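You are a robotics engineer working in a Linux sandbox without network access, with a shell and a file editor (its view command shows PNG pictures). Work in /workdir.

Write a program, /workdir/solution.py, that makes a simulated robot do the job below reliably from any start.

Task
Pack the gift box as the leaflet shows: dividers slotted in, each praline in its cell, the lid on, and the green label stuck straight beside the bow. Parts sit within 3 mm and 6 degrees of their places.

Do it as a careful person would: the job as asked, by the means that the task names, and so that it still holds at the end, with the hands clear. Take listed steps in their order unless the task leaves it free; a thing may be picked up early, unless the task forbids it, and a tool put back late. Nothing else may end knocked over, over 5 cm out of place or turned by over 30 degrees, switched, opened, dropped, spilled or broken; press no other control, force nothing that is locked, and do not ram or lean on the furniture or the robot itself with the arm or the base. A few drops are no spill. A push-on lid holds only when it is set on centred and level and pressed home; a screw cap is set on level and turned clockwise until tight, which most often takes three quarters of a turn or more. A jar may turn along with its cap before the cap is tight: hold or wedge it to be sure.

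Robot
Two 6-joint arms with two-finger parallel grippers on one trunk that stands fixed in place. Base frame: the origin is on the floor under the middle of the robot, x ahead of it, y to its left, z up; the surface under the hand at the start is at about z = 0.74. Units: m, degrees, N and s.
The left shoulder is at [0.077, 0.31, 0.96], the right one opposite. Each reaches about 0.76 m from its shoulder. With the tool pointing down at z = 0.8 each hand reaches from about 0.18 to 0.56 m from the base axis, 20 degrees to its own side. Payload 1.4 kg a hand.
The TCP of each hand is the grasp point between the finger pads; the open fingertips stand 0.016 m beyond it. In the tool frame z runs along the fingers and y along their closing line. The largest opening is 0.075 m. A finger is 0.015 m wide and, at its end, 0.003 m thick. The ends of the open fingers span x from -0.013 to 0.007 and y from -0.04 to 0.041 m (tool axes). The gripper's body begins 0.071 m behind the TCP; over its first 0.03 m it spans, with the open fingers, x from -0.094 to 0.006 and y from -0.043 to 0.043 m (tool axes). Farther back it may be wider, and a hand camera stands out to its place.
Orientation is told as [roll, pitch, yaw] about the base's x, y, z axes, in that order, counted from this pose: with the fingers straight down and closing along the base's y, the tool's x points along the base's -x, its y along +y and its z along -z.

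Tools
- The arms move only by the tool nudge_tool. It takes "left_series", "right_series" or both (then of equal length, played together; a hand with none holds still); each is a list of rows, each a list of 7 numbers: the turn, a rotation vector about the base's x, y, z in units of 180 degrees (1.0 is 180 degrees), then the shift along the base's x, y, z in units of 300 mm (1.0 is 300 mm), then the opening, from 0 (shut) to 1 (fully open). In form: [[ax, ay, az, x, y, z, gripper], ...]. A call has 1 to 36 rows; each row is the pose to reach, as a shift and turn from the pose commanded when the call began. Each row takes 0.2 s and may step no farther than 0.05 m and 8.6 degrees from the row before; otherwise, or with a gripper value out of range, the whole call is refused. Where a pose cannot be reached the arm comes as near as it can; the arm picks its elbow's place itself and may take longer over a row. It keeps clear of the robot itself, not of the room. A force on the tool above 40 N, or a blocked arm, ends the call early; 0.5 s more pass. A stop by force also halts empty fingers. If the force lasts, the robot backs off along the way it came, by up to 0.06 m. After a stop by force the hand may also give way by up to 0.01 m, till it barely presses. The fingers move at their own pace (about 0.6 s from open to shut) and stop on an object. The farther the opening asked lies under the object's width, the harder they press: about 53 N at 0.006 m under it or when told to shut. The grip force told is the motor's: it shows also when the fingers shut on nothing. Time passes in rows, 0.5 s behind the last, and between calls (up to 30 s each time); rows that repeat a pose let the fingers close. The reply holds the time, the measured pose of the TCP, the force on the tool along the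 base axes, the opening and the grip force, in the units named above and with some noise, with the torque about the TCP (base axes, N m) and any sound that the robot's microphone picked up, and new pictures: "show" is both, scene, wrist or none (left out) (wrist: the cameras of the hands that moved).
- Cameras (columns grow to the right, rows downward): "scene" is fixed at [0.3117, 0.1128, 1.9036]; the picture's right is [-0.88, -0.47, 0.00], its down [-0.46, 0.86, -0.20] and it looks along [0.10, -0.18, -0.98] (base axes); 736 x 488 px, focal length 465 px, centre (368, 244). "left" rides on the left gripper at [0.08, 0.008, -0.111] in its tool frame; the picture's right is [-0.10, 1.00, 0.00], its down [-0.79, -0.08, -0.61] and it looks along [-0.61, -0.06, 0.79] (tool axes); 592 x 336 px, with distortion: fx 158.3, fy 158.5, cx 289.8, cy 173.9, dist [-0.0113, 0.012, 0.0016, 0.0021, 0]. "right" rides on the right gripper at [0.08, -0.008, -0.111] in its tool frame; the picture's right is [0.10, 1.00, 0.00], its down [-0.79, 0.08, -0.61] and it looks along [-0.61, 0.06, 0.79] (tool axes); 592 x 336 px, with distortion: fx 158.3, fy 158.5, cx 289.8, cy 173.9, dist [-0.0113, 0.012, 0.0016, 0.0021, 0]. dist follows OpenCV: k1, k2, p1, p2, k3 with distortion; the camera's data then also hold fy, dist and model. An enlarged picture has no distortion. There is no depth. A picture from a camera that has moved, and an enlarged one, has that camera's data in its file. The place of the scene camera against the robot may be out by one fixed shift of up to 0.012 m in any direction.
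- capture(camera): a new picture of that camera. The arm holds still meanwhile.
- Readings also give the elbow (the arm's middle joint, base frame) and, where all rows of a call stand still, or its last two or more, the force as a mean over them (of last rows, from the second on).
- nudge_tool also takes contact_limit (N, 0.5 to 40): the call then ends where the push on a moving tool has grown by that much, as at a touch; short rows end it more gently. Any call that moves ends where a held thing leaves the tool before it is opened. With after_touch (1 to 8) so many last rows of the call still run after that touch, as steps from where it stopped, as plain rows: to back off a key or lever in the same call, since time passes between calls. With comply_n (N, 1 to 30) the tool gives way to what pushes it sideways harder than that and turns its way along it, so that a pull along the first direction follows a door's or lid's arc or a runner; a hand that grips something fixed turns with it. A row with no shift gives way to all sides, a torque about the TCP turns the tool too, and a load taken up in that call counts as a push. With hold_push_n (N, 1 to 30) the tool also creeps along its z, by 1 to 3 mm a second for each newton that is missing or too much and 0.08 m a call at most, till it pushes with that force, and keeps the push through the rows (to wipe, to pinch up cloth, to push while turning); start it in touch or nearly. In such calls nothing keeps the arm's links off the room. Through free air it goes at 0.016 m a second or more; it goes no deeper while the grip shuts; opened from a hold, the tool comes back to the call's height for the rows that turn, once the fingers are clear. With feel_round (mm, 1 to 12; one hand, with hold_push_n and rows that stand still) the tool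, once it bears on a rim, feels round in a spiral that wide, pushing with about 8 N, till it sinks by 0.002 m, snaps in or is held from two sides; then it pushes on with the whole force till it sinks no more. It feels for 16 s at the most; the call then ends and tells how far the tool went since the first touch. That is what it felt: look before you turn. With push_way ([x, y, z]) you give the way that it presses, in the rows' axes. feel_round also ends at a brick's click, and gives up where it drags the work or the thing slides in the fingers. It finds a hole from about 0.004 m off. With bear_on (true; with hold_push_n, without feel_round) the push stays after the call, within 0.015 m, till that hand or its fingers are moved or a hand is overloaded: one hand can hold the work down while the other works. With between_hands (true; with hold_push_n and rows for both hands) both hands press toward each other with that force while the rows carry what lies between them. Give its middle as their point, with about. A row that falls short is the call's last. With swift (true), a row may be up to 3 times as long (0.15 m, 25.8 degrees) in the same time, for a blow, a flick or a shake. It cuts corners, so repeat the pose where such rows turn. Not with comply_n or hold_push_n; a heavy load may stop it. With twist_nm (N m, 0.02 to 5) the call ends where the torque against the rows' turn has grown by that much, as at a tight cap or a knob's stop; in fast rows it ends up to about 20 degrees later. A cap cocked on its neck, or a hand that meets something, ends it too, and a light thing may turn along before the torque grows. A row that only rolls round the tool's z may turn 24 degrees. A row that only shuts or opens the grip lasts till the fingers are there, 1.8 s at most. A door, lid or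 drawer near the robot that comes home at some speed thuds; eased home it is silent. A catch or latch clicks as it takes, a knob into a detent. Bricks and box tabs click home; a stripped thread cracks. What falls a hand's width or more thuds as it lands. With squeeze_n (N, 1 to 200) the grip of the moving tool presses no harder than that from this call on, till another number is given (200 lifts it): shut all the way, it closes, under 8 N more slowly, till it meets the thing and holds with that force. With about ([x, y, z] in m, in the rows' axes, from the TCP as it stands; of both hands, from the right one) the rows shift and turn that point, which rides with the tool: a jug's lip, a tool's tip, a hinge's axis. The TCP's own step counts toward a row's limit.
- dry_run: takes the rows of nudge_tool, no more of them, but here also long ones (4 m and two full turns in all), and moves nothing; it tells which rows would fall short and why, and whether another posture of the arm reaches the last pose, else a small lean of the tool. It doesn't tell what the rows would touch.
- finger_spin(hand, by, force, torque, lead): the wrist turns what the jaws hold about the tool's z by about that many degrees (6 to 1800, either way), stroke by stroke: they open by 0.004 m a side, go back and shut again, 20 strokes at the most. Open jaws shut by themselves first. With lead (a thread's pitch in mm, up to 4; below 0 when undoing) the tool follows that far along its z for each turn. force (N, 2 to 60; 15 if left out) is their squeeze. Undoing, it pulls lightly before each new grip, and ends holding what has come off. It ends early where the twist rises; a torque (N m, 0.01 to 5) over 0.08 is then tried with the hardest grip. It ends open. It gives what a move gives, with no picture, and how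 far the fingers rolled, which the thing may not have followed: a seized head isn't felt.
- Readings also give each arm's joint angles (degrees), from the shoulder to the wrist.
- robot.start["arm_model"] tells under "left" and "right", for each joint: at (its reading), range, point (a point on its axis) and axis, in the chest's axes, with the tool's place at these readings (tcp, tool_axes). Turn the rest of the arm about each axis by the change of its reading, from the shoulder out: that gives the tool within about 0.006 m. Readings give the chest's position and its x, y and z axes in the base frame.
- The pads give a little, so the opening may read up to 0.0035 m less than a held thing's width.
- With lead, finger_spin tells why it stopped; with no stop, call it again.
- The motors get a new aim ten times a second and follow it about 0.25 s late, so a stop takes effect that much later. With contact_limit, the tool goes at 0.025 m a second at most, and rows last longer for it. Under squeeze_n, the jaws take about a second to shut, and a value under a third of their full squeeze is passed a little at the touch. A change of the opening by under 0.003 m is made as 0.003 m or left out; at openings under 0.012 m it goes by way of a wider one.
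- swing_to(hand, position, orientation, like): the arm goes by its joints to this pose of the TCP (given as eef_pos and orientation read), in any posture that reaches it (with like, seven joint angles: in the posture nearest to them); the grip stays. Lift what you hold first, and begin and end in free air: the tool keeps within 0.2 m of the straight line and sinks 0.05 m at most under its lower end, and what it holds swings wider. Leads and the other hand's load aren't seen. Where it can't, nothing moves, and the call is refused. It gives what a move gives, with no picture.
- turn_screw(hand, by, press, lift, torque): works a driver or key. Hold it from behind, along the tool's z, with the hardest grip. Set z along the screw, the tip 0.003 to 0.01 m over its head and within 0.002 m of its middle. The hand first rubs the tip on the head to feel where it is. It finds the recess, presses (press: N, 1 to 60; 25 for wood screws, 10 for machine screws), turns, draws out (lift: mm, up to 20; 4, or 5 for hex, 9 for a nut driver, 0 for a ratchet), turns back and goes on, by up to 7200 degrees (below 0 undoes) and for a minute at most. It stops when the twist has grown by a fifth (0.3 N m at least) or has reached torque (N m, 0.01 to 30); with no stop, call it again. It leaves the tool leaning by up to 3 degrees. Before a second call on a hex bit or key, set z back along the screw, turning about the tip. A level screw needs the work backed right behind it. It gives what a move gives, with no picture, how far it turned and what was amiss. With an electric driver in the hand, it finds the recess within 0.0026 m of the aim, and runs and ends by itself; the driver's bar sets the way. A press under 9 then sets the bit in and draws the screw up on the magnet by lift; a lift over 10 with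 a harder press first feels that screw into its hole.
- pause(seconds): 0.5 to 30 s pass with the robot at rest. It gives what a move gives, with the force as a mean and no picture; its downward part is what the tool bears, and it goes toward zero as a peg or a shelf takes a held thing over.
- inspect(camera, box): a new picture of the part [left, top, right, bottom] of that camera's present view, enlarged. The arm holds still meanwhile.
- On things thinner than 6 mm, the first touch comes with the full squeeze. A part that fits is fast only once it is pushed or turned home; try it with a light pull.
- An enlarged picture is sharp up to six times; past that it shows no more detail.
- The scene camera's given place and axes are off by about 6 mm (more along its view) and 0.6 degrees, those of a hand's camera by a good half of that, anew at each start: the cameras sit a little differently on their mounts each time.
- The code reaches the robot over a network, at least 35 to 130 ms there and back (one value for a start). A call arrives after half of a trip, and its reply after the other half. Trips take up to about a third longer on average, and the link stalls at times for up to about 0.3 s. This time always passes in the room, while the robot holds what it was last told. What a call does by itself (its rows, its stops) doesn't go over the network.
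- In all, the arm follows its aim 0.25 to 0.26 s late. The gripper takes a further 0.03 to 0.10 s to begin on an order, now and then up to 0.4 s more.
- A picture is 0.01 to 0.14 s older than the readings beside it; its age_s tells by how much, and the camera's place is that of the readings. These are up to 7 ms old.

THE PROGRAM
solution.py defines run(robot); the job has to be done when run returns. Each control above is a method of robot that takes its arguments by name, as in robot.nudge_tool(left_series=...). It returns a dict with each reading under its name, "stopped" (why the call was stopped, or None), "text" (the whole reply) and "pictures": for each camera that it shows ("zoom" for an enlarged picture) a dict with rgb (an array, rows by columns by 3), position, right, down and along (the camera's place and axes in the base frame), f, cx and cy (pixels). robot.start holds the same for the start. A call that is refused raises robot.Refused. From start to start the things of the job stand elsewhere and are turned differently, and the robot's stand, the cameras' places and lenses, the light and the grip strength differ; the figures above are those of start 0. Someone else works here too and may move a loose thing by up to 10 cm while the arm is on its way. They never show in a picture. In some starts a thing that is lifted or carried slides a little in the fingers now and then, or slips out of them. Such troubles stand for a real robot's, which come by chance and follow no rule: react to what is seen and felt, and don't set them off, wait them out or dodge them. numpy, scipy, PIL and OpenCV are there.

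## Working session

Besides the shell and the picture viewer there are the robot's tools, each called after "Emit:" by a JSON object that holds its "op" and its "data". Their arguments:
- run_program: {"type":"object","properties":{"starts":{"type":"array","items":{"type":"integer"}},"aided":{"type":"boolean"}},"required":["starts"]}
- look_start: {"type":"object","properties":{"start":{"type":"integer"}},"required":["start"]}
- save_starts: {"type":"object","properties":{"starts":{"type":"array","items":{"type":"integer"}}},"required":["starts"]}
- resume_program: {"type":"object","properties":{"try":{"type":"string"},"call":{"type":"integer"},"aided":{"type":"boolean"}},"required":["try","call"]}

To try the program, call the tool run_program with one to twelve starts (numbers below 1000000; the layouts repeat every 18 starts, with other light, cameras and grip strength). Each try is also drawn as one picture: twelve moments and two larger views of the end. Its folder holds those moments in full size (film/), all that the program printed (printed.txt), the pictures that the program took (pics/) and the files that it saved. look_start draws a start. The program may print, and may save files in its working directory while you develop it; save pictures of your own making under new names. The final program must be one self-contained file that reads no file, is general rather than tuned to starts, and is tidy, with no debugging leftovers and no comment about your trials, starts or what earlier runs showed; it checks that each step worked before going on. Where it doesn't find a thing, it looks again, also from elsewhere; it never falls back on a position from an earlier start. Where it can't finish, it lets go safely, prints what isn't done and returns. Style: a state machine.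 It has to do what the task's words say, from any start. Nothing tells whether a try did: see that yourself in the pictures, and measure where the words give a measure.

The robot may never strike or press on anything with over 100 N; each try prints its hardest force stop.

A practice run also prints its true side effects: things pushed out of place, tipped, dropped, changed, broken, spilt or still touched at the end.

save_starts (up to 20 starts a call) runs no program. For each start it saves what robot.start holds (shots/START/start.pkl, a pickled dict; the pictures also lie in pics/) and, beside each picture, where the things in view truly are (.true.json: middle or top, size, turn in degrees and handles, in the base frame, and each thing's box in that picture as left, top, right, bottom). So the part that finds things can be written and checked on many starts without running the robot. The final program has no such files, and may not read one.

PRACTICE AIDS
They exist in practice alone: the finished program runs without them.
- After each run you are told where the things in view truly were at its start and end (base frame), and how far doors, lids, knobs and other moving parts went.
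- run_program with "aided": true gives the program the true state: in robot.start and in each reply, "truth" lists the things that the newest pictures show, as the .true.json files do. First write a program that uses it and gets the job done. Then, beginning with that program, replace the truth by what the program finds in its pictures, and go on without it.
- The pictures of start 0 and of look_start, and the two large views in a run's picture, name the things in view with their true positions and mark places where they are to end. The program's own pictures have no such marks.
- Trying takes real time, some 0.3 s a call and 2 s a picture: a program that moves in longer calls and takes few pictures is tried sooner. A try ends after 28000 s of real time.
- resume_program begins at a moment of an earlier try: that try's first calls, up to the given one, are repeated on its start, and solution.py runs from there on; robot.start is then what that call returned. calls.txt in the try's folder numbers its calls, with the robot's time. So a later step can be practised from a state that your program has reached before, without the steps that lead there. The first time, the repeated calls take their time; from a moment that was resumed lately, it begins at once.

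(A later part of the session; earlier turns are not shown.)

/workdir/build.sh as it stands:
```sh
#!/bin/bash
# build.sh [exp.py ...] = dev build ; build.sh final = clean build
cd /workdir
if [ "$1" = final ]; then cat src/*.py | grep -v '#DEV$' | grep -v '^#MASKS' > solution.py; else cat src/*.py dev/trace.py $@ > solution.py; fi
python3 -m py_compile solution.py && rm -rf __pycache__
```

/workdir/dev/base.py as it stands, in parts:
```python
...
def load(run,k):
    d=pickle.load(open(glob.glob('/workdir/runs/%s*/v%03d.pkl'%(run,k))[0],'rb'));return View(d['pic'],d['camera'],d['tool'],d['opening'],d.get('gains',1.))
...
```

```bash
cd /workdir && cat > tmp/end.py <<'EOF'
import glob,pickle,sys,numpy as np,re
def report(name,t):
    box=[x for x in t if x['name']=='praline box'][0]; divs=[x for x in t if 'divider' in x['name']]
    pts=np.array([x['centre'][:2] for x in divs if 'short' in x['name']]); c=np.mean([box['centre'][:2]]+[x['centre'][:2] for x in divs],0) if len(divs)==6 else np.array(box['centre'][:2])
    yaw=box['yaw']%180
    pr=[x for x in t if 'praline' in x['name'] and x is not box]
    order=['dark','white','square','pink','green','red']
    best=None
    for dy in np.arange(-.5,.51,.1):
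        a=np.radians(yaw+dy); R=np.array([[np.cos(a),np.sin(a)],[-np.sin(a),np.cos(a)]])
        e=np.abs(((pts-c)@R.T)[:,1]).sum()+abs(dy)*.0005
        if best is None or e<best[0]: best=e,R
    R=best[1]; out=[]
    for x in pr:
        p=R@(np.array(x['centre'][:2])-c); k=order.index(x['name'].split()[0]); s=np.sign(p[1])
        want=np.array([(k-2.5)*.039*s,s*.0195]); d=(p-want)*1e3
        per={'square':90,'green':60}.get(order[k]); turn=(x['yaw']-yaw+per/2)%per-per/2 if per else 0
        out.append((round(float(np.hypot(*d)),1),order[k],round(turn),x.get('tilt',0),round(x['centre'][2]*1e3)))
    dd=[]
    for x in divs:
        p=R@(np.array(x['centre'][:2])-c)*1e3; dd.append(np.hypot((p[0]+19.5)%39-19.5,p[1]))
    print(name,len(pr),'pralines worst',max(out)[:2],'turn',max(abs(o[2]) for o in out),'tilt',max(o[3] for o in out),'z',min(o[4] for o in out),max(o[4] for o in out),'| dividers',len(divs),'worst %.1f'%max(dd),'z',max(x['centre'][2] for x in divs))
if __name__=='__main__':
  for d in sorted(glob.glob('runs/%s_start*'%sys.argv[1])):
    for f in sorted(glob.glob(d+'/truth*.pkl'))[::-1]:
        t=pickle.load(open(f,'rb'))
        if sum('divider' in x['name'] for x in t)==6: report(d[5:]+' '+f[-7:-4],t); break
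EOF
python tmp/end.py 048; grep -n "CELLS\|PITCH" src/d_parts.py; python - <<'EOF'
import pickle
t=pickle.load(open('/workdir/runs/048_start163/truth700.pkl','rb')); print(t[0]); print(t[8])
EOF
```

```text
048_start163 720 9 pralines worst (1.5, 'pink') turn 1 tilt 0 z 753 756 | dividers 6 worst 0.9 z 0.753
048_start166 753 9 pralines worst (2.6, 'red') turn 1 tilt 0 z 754 756 | dividers 6 worst 0.8 z 0.753
048_start167 792 9 pralines worst (2.3, 'pink') turn 0 tilt 0 z 754 756 | dividers 6 worst 1.0 z 0.753
048_start169 764 9 pralines worst (2.4, 'white') turn 1 tilt 0 z 753 756 | dividers 6 worst 0.9 z 0.753
048_start170 723 9 pralines worst (2.9, 'dark') turn 1 tilt 0 z 754 756 | dividers 6 worst 1.0 z 0.753
048_start171 700 9 pralines worst (1.6, 'white') turn 1 tilt 0 z 754 756 | dividers 6 worst 0.7 z 0.753
048_start172 756 9 pralines worst (2.2, 'dark') turn 1 tilt 0 z 754 756 | dividers 6 worst 0.8 z 0.753
048_start174 735 9 pralines worst (2.1, 'pink') turn 1 tilt 0 z 753 756 | dividers 6 worst 0.7 z 0.753
048_start176 752 9 pralines worst (1.8, 'white') turn 1 tilt 0 z 753 756 | dividers 6 worst 0.8 z 0.753
048_start178 735 9 pralines worst (2.2, 'pink') turn 1 tilt 0 z 754 756 | dividers 6 worst 0.8 z 0.753
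048_start179 693 9 pralines worst (2.1, 'white') turn 1 tilt 0 z 754 756 | dividers 6 worst 0.7 z 0.753
048_start435 799 9 pralines worst (2.5, 'pink') turn 1 tilt 0 z 754 756 | dividers 6 worst 0.6 z 0.753
6:BOX_LENGTH, BOX_WIDTH, BOX_HEIGHT, WALL, FLOOR, PITCH = 0.239, 0.082, 0.030, 0.003, 0.004, 0.039
76:        floor.append(rows[shown & (np.abs(wrap(rows[:, :3] @ along, PITCH)) > 0.008)])
125:SHORT_DIVIDERS = [Divider(0.075, shift(-0.029, 0.05 * k, FLOOR), pose((-PITCH * k, 0, FLOOR), UP * 90))
322:CELLS = ([Praline(kind, shift((k - 2.5) * PITCH, PITCH / 2, FLOOR)) for k, kind in enumerate(KINDS)]
323:         + [Praline(kind, shift((k - 2.5) * PITCH, -PITCH / 2, FLOOR)) for k, kind in enumerate(KINDS[::-1])])
{'name': 'praline box', 'centre': [0.35, -0.209, 0.756], 'size': [0.239, 0.082, 0.03], 'yaw': 159.0, 'tilt': 0, 'foot_top_z': [0.74, 0.771]}
{'name': 'dark dome praline', 'centre': [0.435, -0.262, 0.756], 'size': [0.027, 0.027, 0.022], 'yaw': 96.0, 'tilt': 0, 'foot_top_z': [0.745, 0.767]}
```

```bash
cd /workdir && cat > tmp/end2.py <<'EOF'
import glob,pickle,sys,numpy as np,re
order=['dark','white','square','pink','green','red']
def rel(t):
    box=[x for x in t if x['name']=='praline box']; divs=[x for x in t if 'divider' in x['name']]
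    if not box or len(divs)<6: return None
    box=box[0]; pts=np.array([x['centre'][:2] for x in divs if 'short' in x['name']]); c=np.mean([box['centre'][:2]]+[x['centre'][:2] for x in divs],0)
    if np.abs(pts-c).max()>.1: return None
    yaw=box['yaw']%180; best=None
    for dy in np.arange(-.5,.51,.1):
        a=np.radians(yaw+dy); R=np.array([[np.cos(a),np.sin(a)],[-np.sin(a),np.cos(a)]])
        e=(((pts-c)@R.T)[:,1]**2).sum()*1e6+dy**2*2
        if best is None or e<best[0]: best=e,R
    R=best[1]; out={}
    for x in t:
        if 'praline' in x['name'] and x is not box:
            p=R@(np.array(x['centre'][:2])-c); k=order.index(x['name'].split()[0]); s=np.sign(p[1])
            d=(p-np.array([(k-2.5)*.039*s,s*.0195]))*1e3
            if np.hypot(*d)<8 and x['centre'][2]<.757: out[order[k][:2]+'%+d'%s]=d
    return out,(c*1e3).round(1),yaw
for d in sys.argv[1:]:
    d='runs/'+d; log=open(d+'/log.txt').read(); st={int(a):b for a,b in re.findall(r'\[(\d+)\] STATE (\w+)',log)}
    last=None; first=min(k for k,v in st.items() if v=='take_lid')
    print(d, [ (m[0],m[1][:10]) for m in re.findall(r'check (\w+) \w* ?\[(.*)',log)])
    for f in sorted(glob.glob(d+'/truth*.pkl')):
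        n=int(f[-7:-4])
        if n<first-3: continue
        r=rel(pickle.load(open(f,'rb')))
        if not r: continue
        s=' '.join('%s %.1f,%.1f'%(k,*v) for k,v in sorted(r[0].items()))
        if s!=last: print(n,st[max(k for k in st if k<n)][:10],r[1],r[2],s); last=s
EOF
python tmp/end2.py 048_start170 048_start166 | cut -c1-330 | head -50
```

```text
runs/048_start170 [('square', '-0.2, -0.9'), ('dark', '1.4, -0.3,'), ('red', '-1.4, 0.5,'), ('pink', '0.3, -0.6,'), ('white', '1.0, -0.7,'), ('green', '0.1, 1.0, '), ('square', '-1.3, 1.1,'), ('dark', '-0.5, -0.6'), ('red', '-0.8, -1.0'), ('pink', '1.1, -0.1,'), ('white', '-1.2, 0.4,'), ('green', '0.5, -0.3,')]
609 place_pral [ 365.  -163.7] 151.0 da+1 2.6,-0.7 da-1 0.3,-0.4 gr-1 1.0,-0.5 pi+1 0.6,-0.1 pi-1 0.9,-0.7 sq+1 0.3,-1.2 sq-1 -1.4,1.2 wh+1 1.7,-1.4 wh-1 -1.0,0.2
633 set_lid [ 364.9 -163.7] 151.0 da+1 2.5,-0.6 da-1 0.2,-0.7 gr-1 0.8,-0.5 pi+1 0.5,-0.2 pi-1 1.7,-0.2 sq+1 1.1,-0.8 sq-1 -0.7,1.6 wh+1 1.1,-0.5 wh-1 -1.2,-0.0
634 set_lid [ 365.  -163.3] 151.0 da+1 2.3,-0.7 da-1 0.2,0.3 gr-1 0.9,-0.3 pi+1 0.8,-0.5 pi-1 0.8,-0.4 sq+1 0.9,-0.4 sq-1 -1.1,0.8 wh+1 1.4,-1.2 wh-1 -1.1,0.7
635 set_lid [ 365.1 -163.3] 151.0 da+1 2.5,-0.6 da-1 0.3,0.4 gr-1 1.0,-0.2 pi+1 1.0,-0.4 pi-1 0.9,-0.3 sq+1 0.1,-0.9 sq-1 -1.0,0.9 wh+1 1.5,-1.2 wh-1 -1.0,0.8
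636 set_lid [ 365.1 -163.1] 151.0 da+1 2.4,-0.3 da-1 0.2,0.3 gr-1 0.9,-0.0 pi+1 0.9,-0.3 pi-1 0.8,-0.2 sq+1 0.1,-0.7 sq-1 -1.1,1.0 wh+1 1.5,-0.9 wh-1 -1.1,0.8
694 leave_labe [ 365.  -163.1] 151.0 da+1 2.3,-0.4 da-1 0.1,0.2 gr-1 0.8,-0.1 pi+1 0.8,-0.4 pi-1 0.7,-0.2 sq+1 -0.0,-0.8 sq-1 -1.2,0.9 wh+1 1.4,-1.0 wh-1 -1.2,0.8
695 leave_labe [ 365.1 -163.1] 151.0 da+1 2.4,-0.3 da-1 0.2,0.3 gr-1 0.9,-0.0 pi+1 0.9,-0.3 pi-1 0.8,-0.2 sq+1 0.1,-0.7 sq-1 -1.1,1.0 wh+1 1.5,-0.9 wh-1 -1.1,0.8
696 leave_labe [ 365.1 -163. ] 151.0 da+1 2.4,-0.2 da-1 -0.3,-0.9 gr-1 -0.1,-0.4 pi+1 0.8,-0.2 pi-1 0.8,-0.0 sq+1 0.5,-1.4 sq-1 -1.1,1.1 wh+1 1.4,-0.8 wh-1 -1.6,-0.4
697 leave_labe [ 365.6 -162.7] 151.0 da+1 2.5,-0.2 da-1 0.1,0.0 gr-1 0.3,-0.2 pi+1 1.0,0.3 pi-1 1.1,0.3 sq+1 0.6,-1.1 sq-1 -0.8,1.7 wh+1 1.6,-0.7 wh-1 -1.2,0.4
698 leave_labe [ 366.  -162.4] 151.0 da+1 2.7,0.0 da-1 -0.0,-0.7 gr-1 0.5,0.1 pi+1 0.8,-0.5 pi-1 0.5,0.3 sq+1 0.8,-0.7 sq-1 -0.9,0.8 wh+1 1.8,-0.3 wh-1 -1.8,0.4
699 leave_labe [ 366.1 -162.4] 151.0 da+1 2.9,0.3 da-1 0.0,-0.8 gr-1 -0.2,-0.2 pi+1 1.0,-0.5 pi-1 0.6,0.4 sq+1 1.0,-0.6 sq-1 -0.8,0.8 wh+1 1.1,-0.6 wh-1 -1.3,-0.5
707 press_labe [ 366.1 -162.3] 151.0 da+1 1.8,-0.4 da-1 0.0,-0.3 gr-1 -0.2,-0.3 pi+1 0.8,-0.3 pi-1 1.1,-0.4 sq+1 0.9,-0.5 sq-1 -0.8,1.0 wh+1 0.9,-0.7 wh-1 -1.3,-0.1
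708 press_labe [ 366.6 -162. ] 151.0 da+1 2.1,0.0 da-1 0.3,0.1 gr-1 -0.0,0.2 pi+1 1.0,0.2 pi-1 1.3,0.0 sq+1 0.2,-0.5 sq-1 -0.6,1.5 wh+1 1.2,-0.2 wh-1 -1.0,0.3
711 press_labe [ 366.9 -161.9] 151.0 da+1 2.8,-0.4 da-1 0.4,0.2 gr-1 0.1,0.6 pi+1 1.8,-0.5 pi-1 1.5,0.3 sq+1 0.9,-1.1 sq-1 -0.5,1.7 wh+1 1.4,0.1 wh-1 -0.9,0.5
712 press_labe [ 366.9 -161.7] 151.0 da+1 2.7,-0.3 da-1 -0.0,-1.0 gr-1 0.1,0.7 pi+1 1.7,-0.3 pi-1 1.4,0.4 sq+1 0.9,-1.0 sq-1 -1.4,1.3 wh+1 1.8,-0.6 wh-1 -1.8,0.1
713 press_labe [ 367.  -161.7] 151.0 da+1 2.8,-0.2 da-1 0.1,-0.9 gr-1 0.2,0.7 pi+1 1.8,-0.3 pi-1 1.5,0.5 sq+1 1.0,-0.9 sq-1 -1.3,1.4 wh+1 1.9,-0.6 wh-1 -1.7,0.2
716 press_labe [ 367.  -161.7] 151.0 da+1 2.8,-0.2 da-1 0.1,-0.9 gr-1 -0.7,0.3 pi+1 1.8,-0.3 pi-1 1.5,0.5 sq+1 1.0,-0.9 sq-1 -1.3,1.4 wh+1 1.9,-0.6 wh-1 -1.7,0.2
717 press_labe [ 367.  -161.7] 151.0 da+1 2.8,-0.2 da-1 0.1,-0.9 gr-1 -0.2,-0.6 pi+1 1.8,-0.3 pi-1 0.6,0.0 sq+1 1.0,-0.9 sq-1 -1.3,1.4 wh+1 1.9,-0.6 wh-1 -1.7,0.2
718 press_labe [ 367.1 -161.7] 151.0 da+1 3.0,0.0 da-1 0.2,-1.0 gr-1 -0.1,-0.4 pi+1 2.0,-0.2 pi-1 0.7,0.1 sq+1 1.1,-0.8 sq-1 -1.2,1.4 wh+1 2.1,-0.4 wh-1 -1.6,0.2
runs/048_start166 [('square', '-1.0, 0.6,'), ('dark', '0.4, -1.5,'), ('red', '-0.5, -1.0'), ('pink', '-1.0, 0.1,'), ('white', '0.9, -0.7,'), ('green', '0.2, 1.1, '), ('dark', '0.1, 0.2, '), ('square', '0.2, -1.1,'), ('red', '1.4, -1.4,'), ('red', '0.4, -1.3,'), ('pink', '0.4, -0.9,'), ('green', '-0.9, 1.0,'), ('white', '-0.8, -0
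650 place_pral [ 370.4 -160.3] 149.0 da+1 0.5,-1.4 da-1 -0.4,0.8 gr-1 -0.9,0.7 pi+1 -0.4,-0.1 pi-1 1.1,-1.4 sq+1 -0.5,0.8 sq-1 0.7,-1.4 wh+1 1.0,-0.9 wh-1 -0.8,0.3
669 set_lid [ 370.4 -160.3] 149.0 da+1 1.0,-2.3 da-1 -0.4,0.8 gr-1 -0.9,0.7 pi+1 -0.4,-0.1 pi-1 1.1,-1.4 sq+1 -0.5,0.8 sq-1 0.7,-1.4 wh+1 1.0,-0.9 wh-1 -0.8,0.3
670 set_lid [ 369.9 -160.9] 149.0 da+1 0.4,-1.8 da-1 0.6,1.6 gr-1 -0.3,0.6 pi+1 -0.2,0.5 pi-1 1.1,-0.7 sq+1 0.3,0.6 sq-1 0.7,-0.8 wh+1 1.7,-1.0 wh-1 -0.2,-0.1
671 set_lid [ 370.3 -159. ] 149.0 da+1 0.2,-1.6 da-1 -0.6,1.3 gr-1 -1.1,0.7 pi+1 -0.7,0.2 pi-1 0.9,-1.2 sq+1 -0.8,0.9 sq-1 0.5,-1.1 wh+1 1.5,-0.4 wh-1 -1.0,0.7
672 set_lid [ 370.4 -159. ] 149.0 da+1 0.3,-1.5 da-1 0.1,0.6 gr-1 -1.0,0.7 pi+1 -0.6,0.2 pi-1 1.0,-1.2 sq+1 -0.7,1.0 sq-1 0.6,-1.1 wh+1 0.8,-0.9 wh-1 -0.4,-0.1
673 set_lid [ 370.7 -159. ] 149.0 da+1 0.6,-1.3 da-1 0.3,0.7 gr-1 -0.8,0.9 pi+1 -0.3,0.4 pi-1 1.2,-1.0 sq+1 -0.5,1.1 sq-1 0.8,-0.9 wh+1 1.0,-0.7 wh-1 -0.1,0.1
718 lay_label [ 370.6 -159. ] 149.0 da+1 0.4,-1.4 da-1 0.2,0.6 gr-1 -0.9,0.8 pi+1 -0.5,0.3 pi-1 1.1,-1.1 sq+1 -0.6,1.1 sq-1 0.7,-1.0 wh+1 0.9,-0.8 wh-1 -0.2,0.0
727 leave_labe [ 370.7 -159. ] 149.0 da+1 0.6,-1.3 da-1 0.3,0.7 gr-1 -0.8,0.9 pi+1 -0.3,0.4 pi-1 1.2,-1.0 sq+1 -0.5,1.1 sq-1 0.8,-0.9 wh+1 1.0,-0.7 wh-1 -0.1,0.1
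728 leave_labe [ 370.9 -158.9] 149.0 da+1 0.6,-1.0 da-1 0.3,0.7 gr-1 -0.8,1.2 pi+1 -0.3,0.6 pi-1 1.2,-0.8 sq+1 0.1,0.5 sq-1 0.8,-0.7 wh+1 1.1,-0.4 wh-1 -0.1,0.2
729 leave_labe [ 371.  -158.7] 149.0 da+1 1.2,-1.8 da-1 0.4,1.1 gr-1 -0.7,1.3 pi+1 -0.6,-0.6 pi-1 1.3,-0.6 sq+1 0.2,0.7 sq-1 0.1,-1.0 wh+1 1.1,-0.3 wh-1 -0.9,-0.1
730 leave_labe [ 371.3 -158. ] 148.0 da+1 0.9,-1.7 da-1 0.1,1.2 gr-1 -0.2,0.8 pi+1 -0.3,-0.5 pi-1 1.0,-1.4 sq+1 -1.0,0.8 sq-1 0.6,-1.0 wh+1 1.4,-0.8 wh-1 -0.3,0.3
731 leave_labe [ 371.7 -157.9] 148.0 da+1 1.2,-1.5 da-1 -0.4,1.2 gr-1 -0.7,0.5 pi+1 -0.1,-0.2 pi-1 1.3,-1.1 sq+1 -0.2,0.2 sq-1 0.1,-1.1 wh+1 1.6,-0.6 wh-1 -0.9,0.2
732 leave_labe [ 372.  -157.9] 148.0 da+1 1.4,-1.6 da-1 -0.2,1.5 gr-1 -0.4,0.5 pi+1 0.1,0.0 pi-1 1.6,-0.9 sq+1 0.0,0.3 sq-1 0.4,-0.9 wh+1 1.8,-0.5 wh-1 -0.6,0.4
738 press_labe [ 372.  -157.6] 148.0 da+1 1.3,-1.2 da-1 0.2,0.7 gr-1 -0.6,0.9 pi+1 0.0,0.2 pi-1 1.4,-0.7 sq+1 -0.1,0.6 sq-1 0.2,-0.7 wh+1 0.9,-0.7 wh-1 -0.8,0.6
739 press_labe [ 372.  -157.4] 148.0 da+1 0.3,-1.7 da-1 0.1,1.0 gr-1 -0.6,0.9 pi+1 -0.1,0.4 pi-1 1.4,-0.6 sq+1 -0.2,0.7 sq-1 0.1,-0.6 wh+1 0.7,-0.7 wh-1 -0.8,0.8
740 press_labe [ 372.  -157.4] 148.0 da+1 0.3,-1.7 da-1 0.1,1.0 gr-1 -0.6,0.9 pi+1 -0.1,0.4 pi-1 1.4,-0.6 sq+1 -0.2,0.7 sq-1 0.1,-0.6 wh+1 0.7,-0.7 wh-1 -0.3,-0.1
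741 press_labe [ 372.1 -157.3] 148.0 da+1 0.4,-1.5 da-1 0.2,1.2 gr-1 -0.6,1.1 pi+1 -0.9,0.0 pi-1 1.4,-0.4 sq+1 -0.2,0.9 sq-1 0.7,-1.2 wh+1 0.8,-0.5 wh-1 -0.2,0.1
742 press_labe [ 372.1 -157.1] 148.0 da+1 0.3,-1.4 da-1 0.1,1.3 gr-1 -0.7,1.2 pi+1 -1.0,0.2 pi-1 1.0,-1.6 sq+1 -0.2,1.0 sq-1 0.6,-1.1 wh+1 0.7,-0.4 wh-1 -0.3,0.3
746 press_labe [ 372.3 -157.1] 148.0 da+1 0.4,-1.3 da-1 0.2,1.4 gr-1 -0.0,0.5 pi+1 -0.3,-0.6 pi-1 1.2,-1.6 sq+1 -0.1,1.1 sq-1 0.7,-1.0 wh+1 0.8,-0.3 wh-1 -0.2,0.3
747 press_labe [ 372.3 -157. ] 148.0 da+1 0.8,-2.4 da-1 -0.6,1.3 gr-1 -0.0,0.4 pi+1 -0.5,-0.4 pi-1 1.2,-1.5 sq+1 -1.1,0.6 sq-1 0.7,-0.8 wh+1 1.2,-1.2 wh-1 -1.1,0.1
752 check_labe [ 372.3 -157. ] 148.0 da+1 0.8,-2.4 da-1 -0.6,1.3 gr+1 0.8,1.3 gr-1 -0.0,0.4 pi-1 1.2,-1.5 re-1 0.6,-2.5 sq+1 -1.1,0.6 sq-1 0.7,-0.8 wh+1 1.2,-1.2
```

```bash
cd /workdir && ./build.sh final && cp solution.py tmp/final.py && ./build.sh && wc tmp/final.py && python - <<'EOF'
import ast,re
src=open('tmp/final.py').read(); t=ast.parse(src)
names=set()
for n in ast.walk(t):
    if isinstance(n,(ast.FunctionDef,ast.ClassDef)): names.add(n.name)
    if isinstance(n,(ast.Import,ast.ImportFrom)): names|={(a.asname or a.name).split('.')[0] for a in n.names}
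    if isinstance(n,ast.Name) and isinstance(n.ctx,ast.Store): names.add(n.id)
    if isinstance(n,ast.Attribute) and isinstance(n.ctx,ast.Store): names.add(n.attr)
    if isinstance(n,ast.arg): names.add(n.arg)
print('once:',[n for n in names if len(re.findall(r'\b%s\b'%n,src))<2])
for f in ast.walk(t):
    if isinstance(f,ast.FunctionDef):
        st={n.id for n in ast.walk(f) if isinstance(n,ast.Name) and isinstance(n.ctx,ast.Store)}|{a.arg for a in f.args.args}
        ld={n.id for n in ast.walk(f) if isinstance(n,ast.Name) and isinstance(n.ctx,ast.Load)}
        if st-ld-{'_','self'}: print(f.name,st-ld-{'_','self'})
print(sum(len(l)>120 for l in src.splitlines()),'lines >120')
EOF
awk 'length>120 && !/#DEV$/ {print FILENAME":"FNR": "length}' src/*.py | tr '\n' ' '; cat src/a_geom.py; sed -n 1,54p src/f_room.py
```

```text
  2171  13406 111588 tmp/final.py
once: ['run', '__post_init__']
finger_edges {'_eye'}
label_front_edges {'_eye'}
37 lines >120
src/c_vision.py:69: 121 src/c_vision.py:158: 127 src/d_parts.py:235: 129 src/d_parts.py:256: 121 src/d_parts.py:271: 128 src/g_cell.py:92: 124 src/g_cell.py:112: 121 src/g_cell.py:239: 121 src/h_job.py:53: 121 src/h_job.py:87: 125 src/h_job.py:89: 122 src/h_job.py:187: 128 src/h_job.py:190: 123 src/h_job.py:192: 141 src/h_job.py:193: 142 src/h_job.py:223: 121 src/h_job.py:270: 142 src/h_job.py:271: 125 src/h_job.py:319: 129 src/h_job.py:375: 129 src/h_job.py:376: 131 src/h_job.py:377: 125 src/h_job.py:390: 133 src/h_job.py:392: 142 src/h_job.py:464: 124 src/h_job.py:490: 124 src/h_job.py:526: 125 src/h_job.py:539: 123 src/h_job.py:564: 125 src/h_job.py:585: 133 src/h_job.py:586: 123 src/h_job.py:648: 136 src/h_job.py:689: 121 src/h_job.py:736: 129 src/h_job.py:742: 126 src/h_job.py:775: 122 src/h_job.py:894: 121 """Packs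 the praline gift box: dividers, pralines, lid and label, in the leaflet's order.

The hand cameras find everything and steer every grasp and placement: edge models of the parts
are fitted to enlarged pictures. The right hand packs; the left one fetches and brings the label.
Poses are 4x4 matrices in the base frame; lengths are in metres, angles in degrees.
"""
import math
from collections import Counter
from contextlib import suppress
from dataclasses import dataclass, field
from functools import cached_property, lru_cache, partial
from itertools import product

import cv2
import numpy as np
from numpy.linalg import inv, norm
from scipy.optimize import least_squares

# ---------------------------------------------------------------------------- geometry

UP = np.array([0.0, 0.0, 1.0])


def pose(position=(0, 0, 0), turn=(0, 0, 0)):
    """A pose from its position and its rotation vector."""
    angle = math.hypot(*turn)
    x, y, z = (float(part) / (angle or 1) for part in turn)
    c, s = math.cos(math.radians(angle)), math.sin(math.radians(angle))
    k = 1 - c
    return np.array([(c + k * x * x, k * x * y - s * z, k * x * z + s * y, position[0]),
                     (k * x * y + s * z, c + k * y * y, k * y * z - s * x, position[1]),
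                     (k * x * z - s * y, k * y * z + s * x, c + k * z * z, position[2]),
                     (0, 0, 0, 1)])


def rotation_vector(frame):
    return np.degrees(cv2.Rodrigues(np.ascontiguousarray(frame[:3, :3]))[0].ravel())


def shift(x=0.0, y=0.0, z=0.0):
    return pose((x, y, z))


def rot_x(angle):
    return pose(turn=(angle, 0, 0))


def rot_y(angle):
    return pose(turn=(0, angle, 0))


def rot_z(angle):
    return pose(turn=(0, 0, angle))


def at(position, frame):
    """The frame's orientation at another position."""
    moved = frame.copy()
    moved[:3, 3] = position
    return moved


def apply(frame, points):
    return np.asarray(points, float) @ frame[:3, :3].T + frame[:3, 3]


def heading(vector):
    return math.degrees(math.atan2(vector[1], vector[0]))


def yaw_of(frame):
    return heading(frame[:3, 0])


def tilt_of(frame):
    return heading((frame[2, 2], norm(frame[:2, 2])))


def level(frame):
    return pose(frame[:3, 3], UP * yaw_of(frame))


def raised(frame, by):
    return shift(z=by) @ frame


def wrap(angle, period=360.0):
    return (angle + period / 2) % period - period / 2


def unit(vector):
    return vector / (norm(vector, axis=-1, keepdims=True) + 1e-12)


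def gap(a, b):
    """Distance and angle between two poses."""
    return norm(a[:3, 3] - b[:3, 3]), norm(rotation_vector(b @ inv(a)))


def blend(a, b, share):
    turned = pose(turn=share * rotation_vector(b @ inv(a))) @ a
    return at(a[:3, 3] + share * (b[:3, 3] - a[:3, 3]), turned)


def ramp(value, low, high):
    return np.clip((value - low) / (high - low), 0, 1)


class Setback(Exception):
    """A step did not work out; the state machine looks again and retries it."""



# ---------------------------------------------------------------------------- keeping clear


@dataclass
class Solid:
    """An upright block with rounded vertical edges that stands on its frame's origin."""
    frame: np.ndarray
    size: tuple
    radius: float = 0.0

    def distance(self, points):
        local = (points - self.frame[:3, 3]) @ self.frame[:3, :3]
        flat = np.abs(local[:, :2]) - np.array(self.size[:2]) / 2 + self.radius
        beside = norm(np.maximum(flat, 0), axis=1) + np.minimum(flat.max(1), 0) - self.radius
        above = local[:, 2] - self.size[2]
        return np.hypot(np.maximum(beside, 0), np.maximum(above, 0)) + np.minimum(np.maximum(beside, above), 0)


TABLE_TOP = Solid(shift(z=TABLE), (9, 9, 0))
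ROBOT_BASE = Solid(shift(z=TABLE), (0.36, 0.85, 0.128))


@lru_cache(maxsize=None)
def hand_spheres(opening):
    """The hand as rows of (x, y, z, radius) in the tool's frame."""
    depths, backs, thicknesses = FINGER_SECTIONS[::-1].T
    rows = []
    for z in (FINGERTIP, 0.011, 0.006, 0.0, -0.008, -0.018, -0.03, -0.048, -0.068):
        back, thickness = np.interp(z, depths, backs), np.interp(z, depths, thicknesses)
        for x in np.linspace(0.006, back, 3 + int(-back / 0.012)):
            rows += [(x, side * (opening / 2 + y), z, 0) for side in (-1, 1) for y in (0, thickness)]
    rows += [(x, y, -0.086, 0.016) for x in (-0.08, -0.044, -0.008) for y in (-0.03, 0, 0.03)]
    rows += [(-0.044, 0, z, 0.04) for z in (-0.13, -0.17, -0.21)]
    rows += [(x, 0, -0.121, 0.008) for x in (0.02, 0.04, 0.06)] + [(0.088, 0, -0.121, 0.019)]
    return np.array(rows)


def clearance(tool, spheres, solids):
    points = apply(tool, spheres[:, :3])
    return min((solid.distance(points) - spheres[:, 3]).min() for solid in solids)


def crowding(room, wanted):
    """What it costs to have less room than wanted; touching is out of the question."""
    return np.inf if room < 0.0005 else 4 * max(1 - room / wanted, 0) ** 2


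def best_of(options, cost, slack=0.0):
    """The lowest total cost, to within the slack, and its choice.

    An option is (base cost, *choice), and cost(*choice) adds to it.
    """
```

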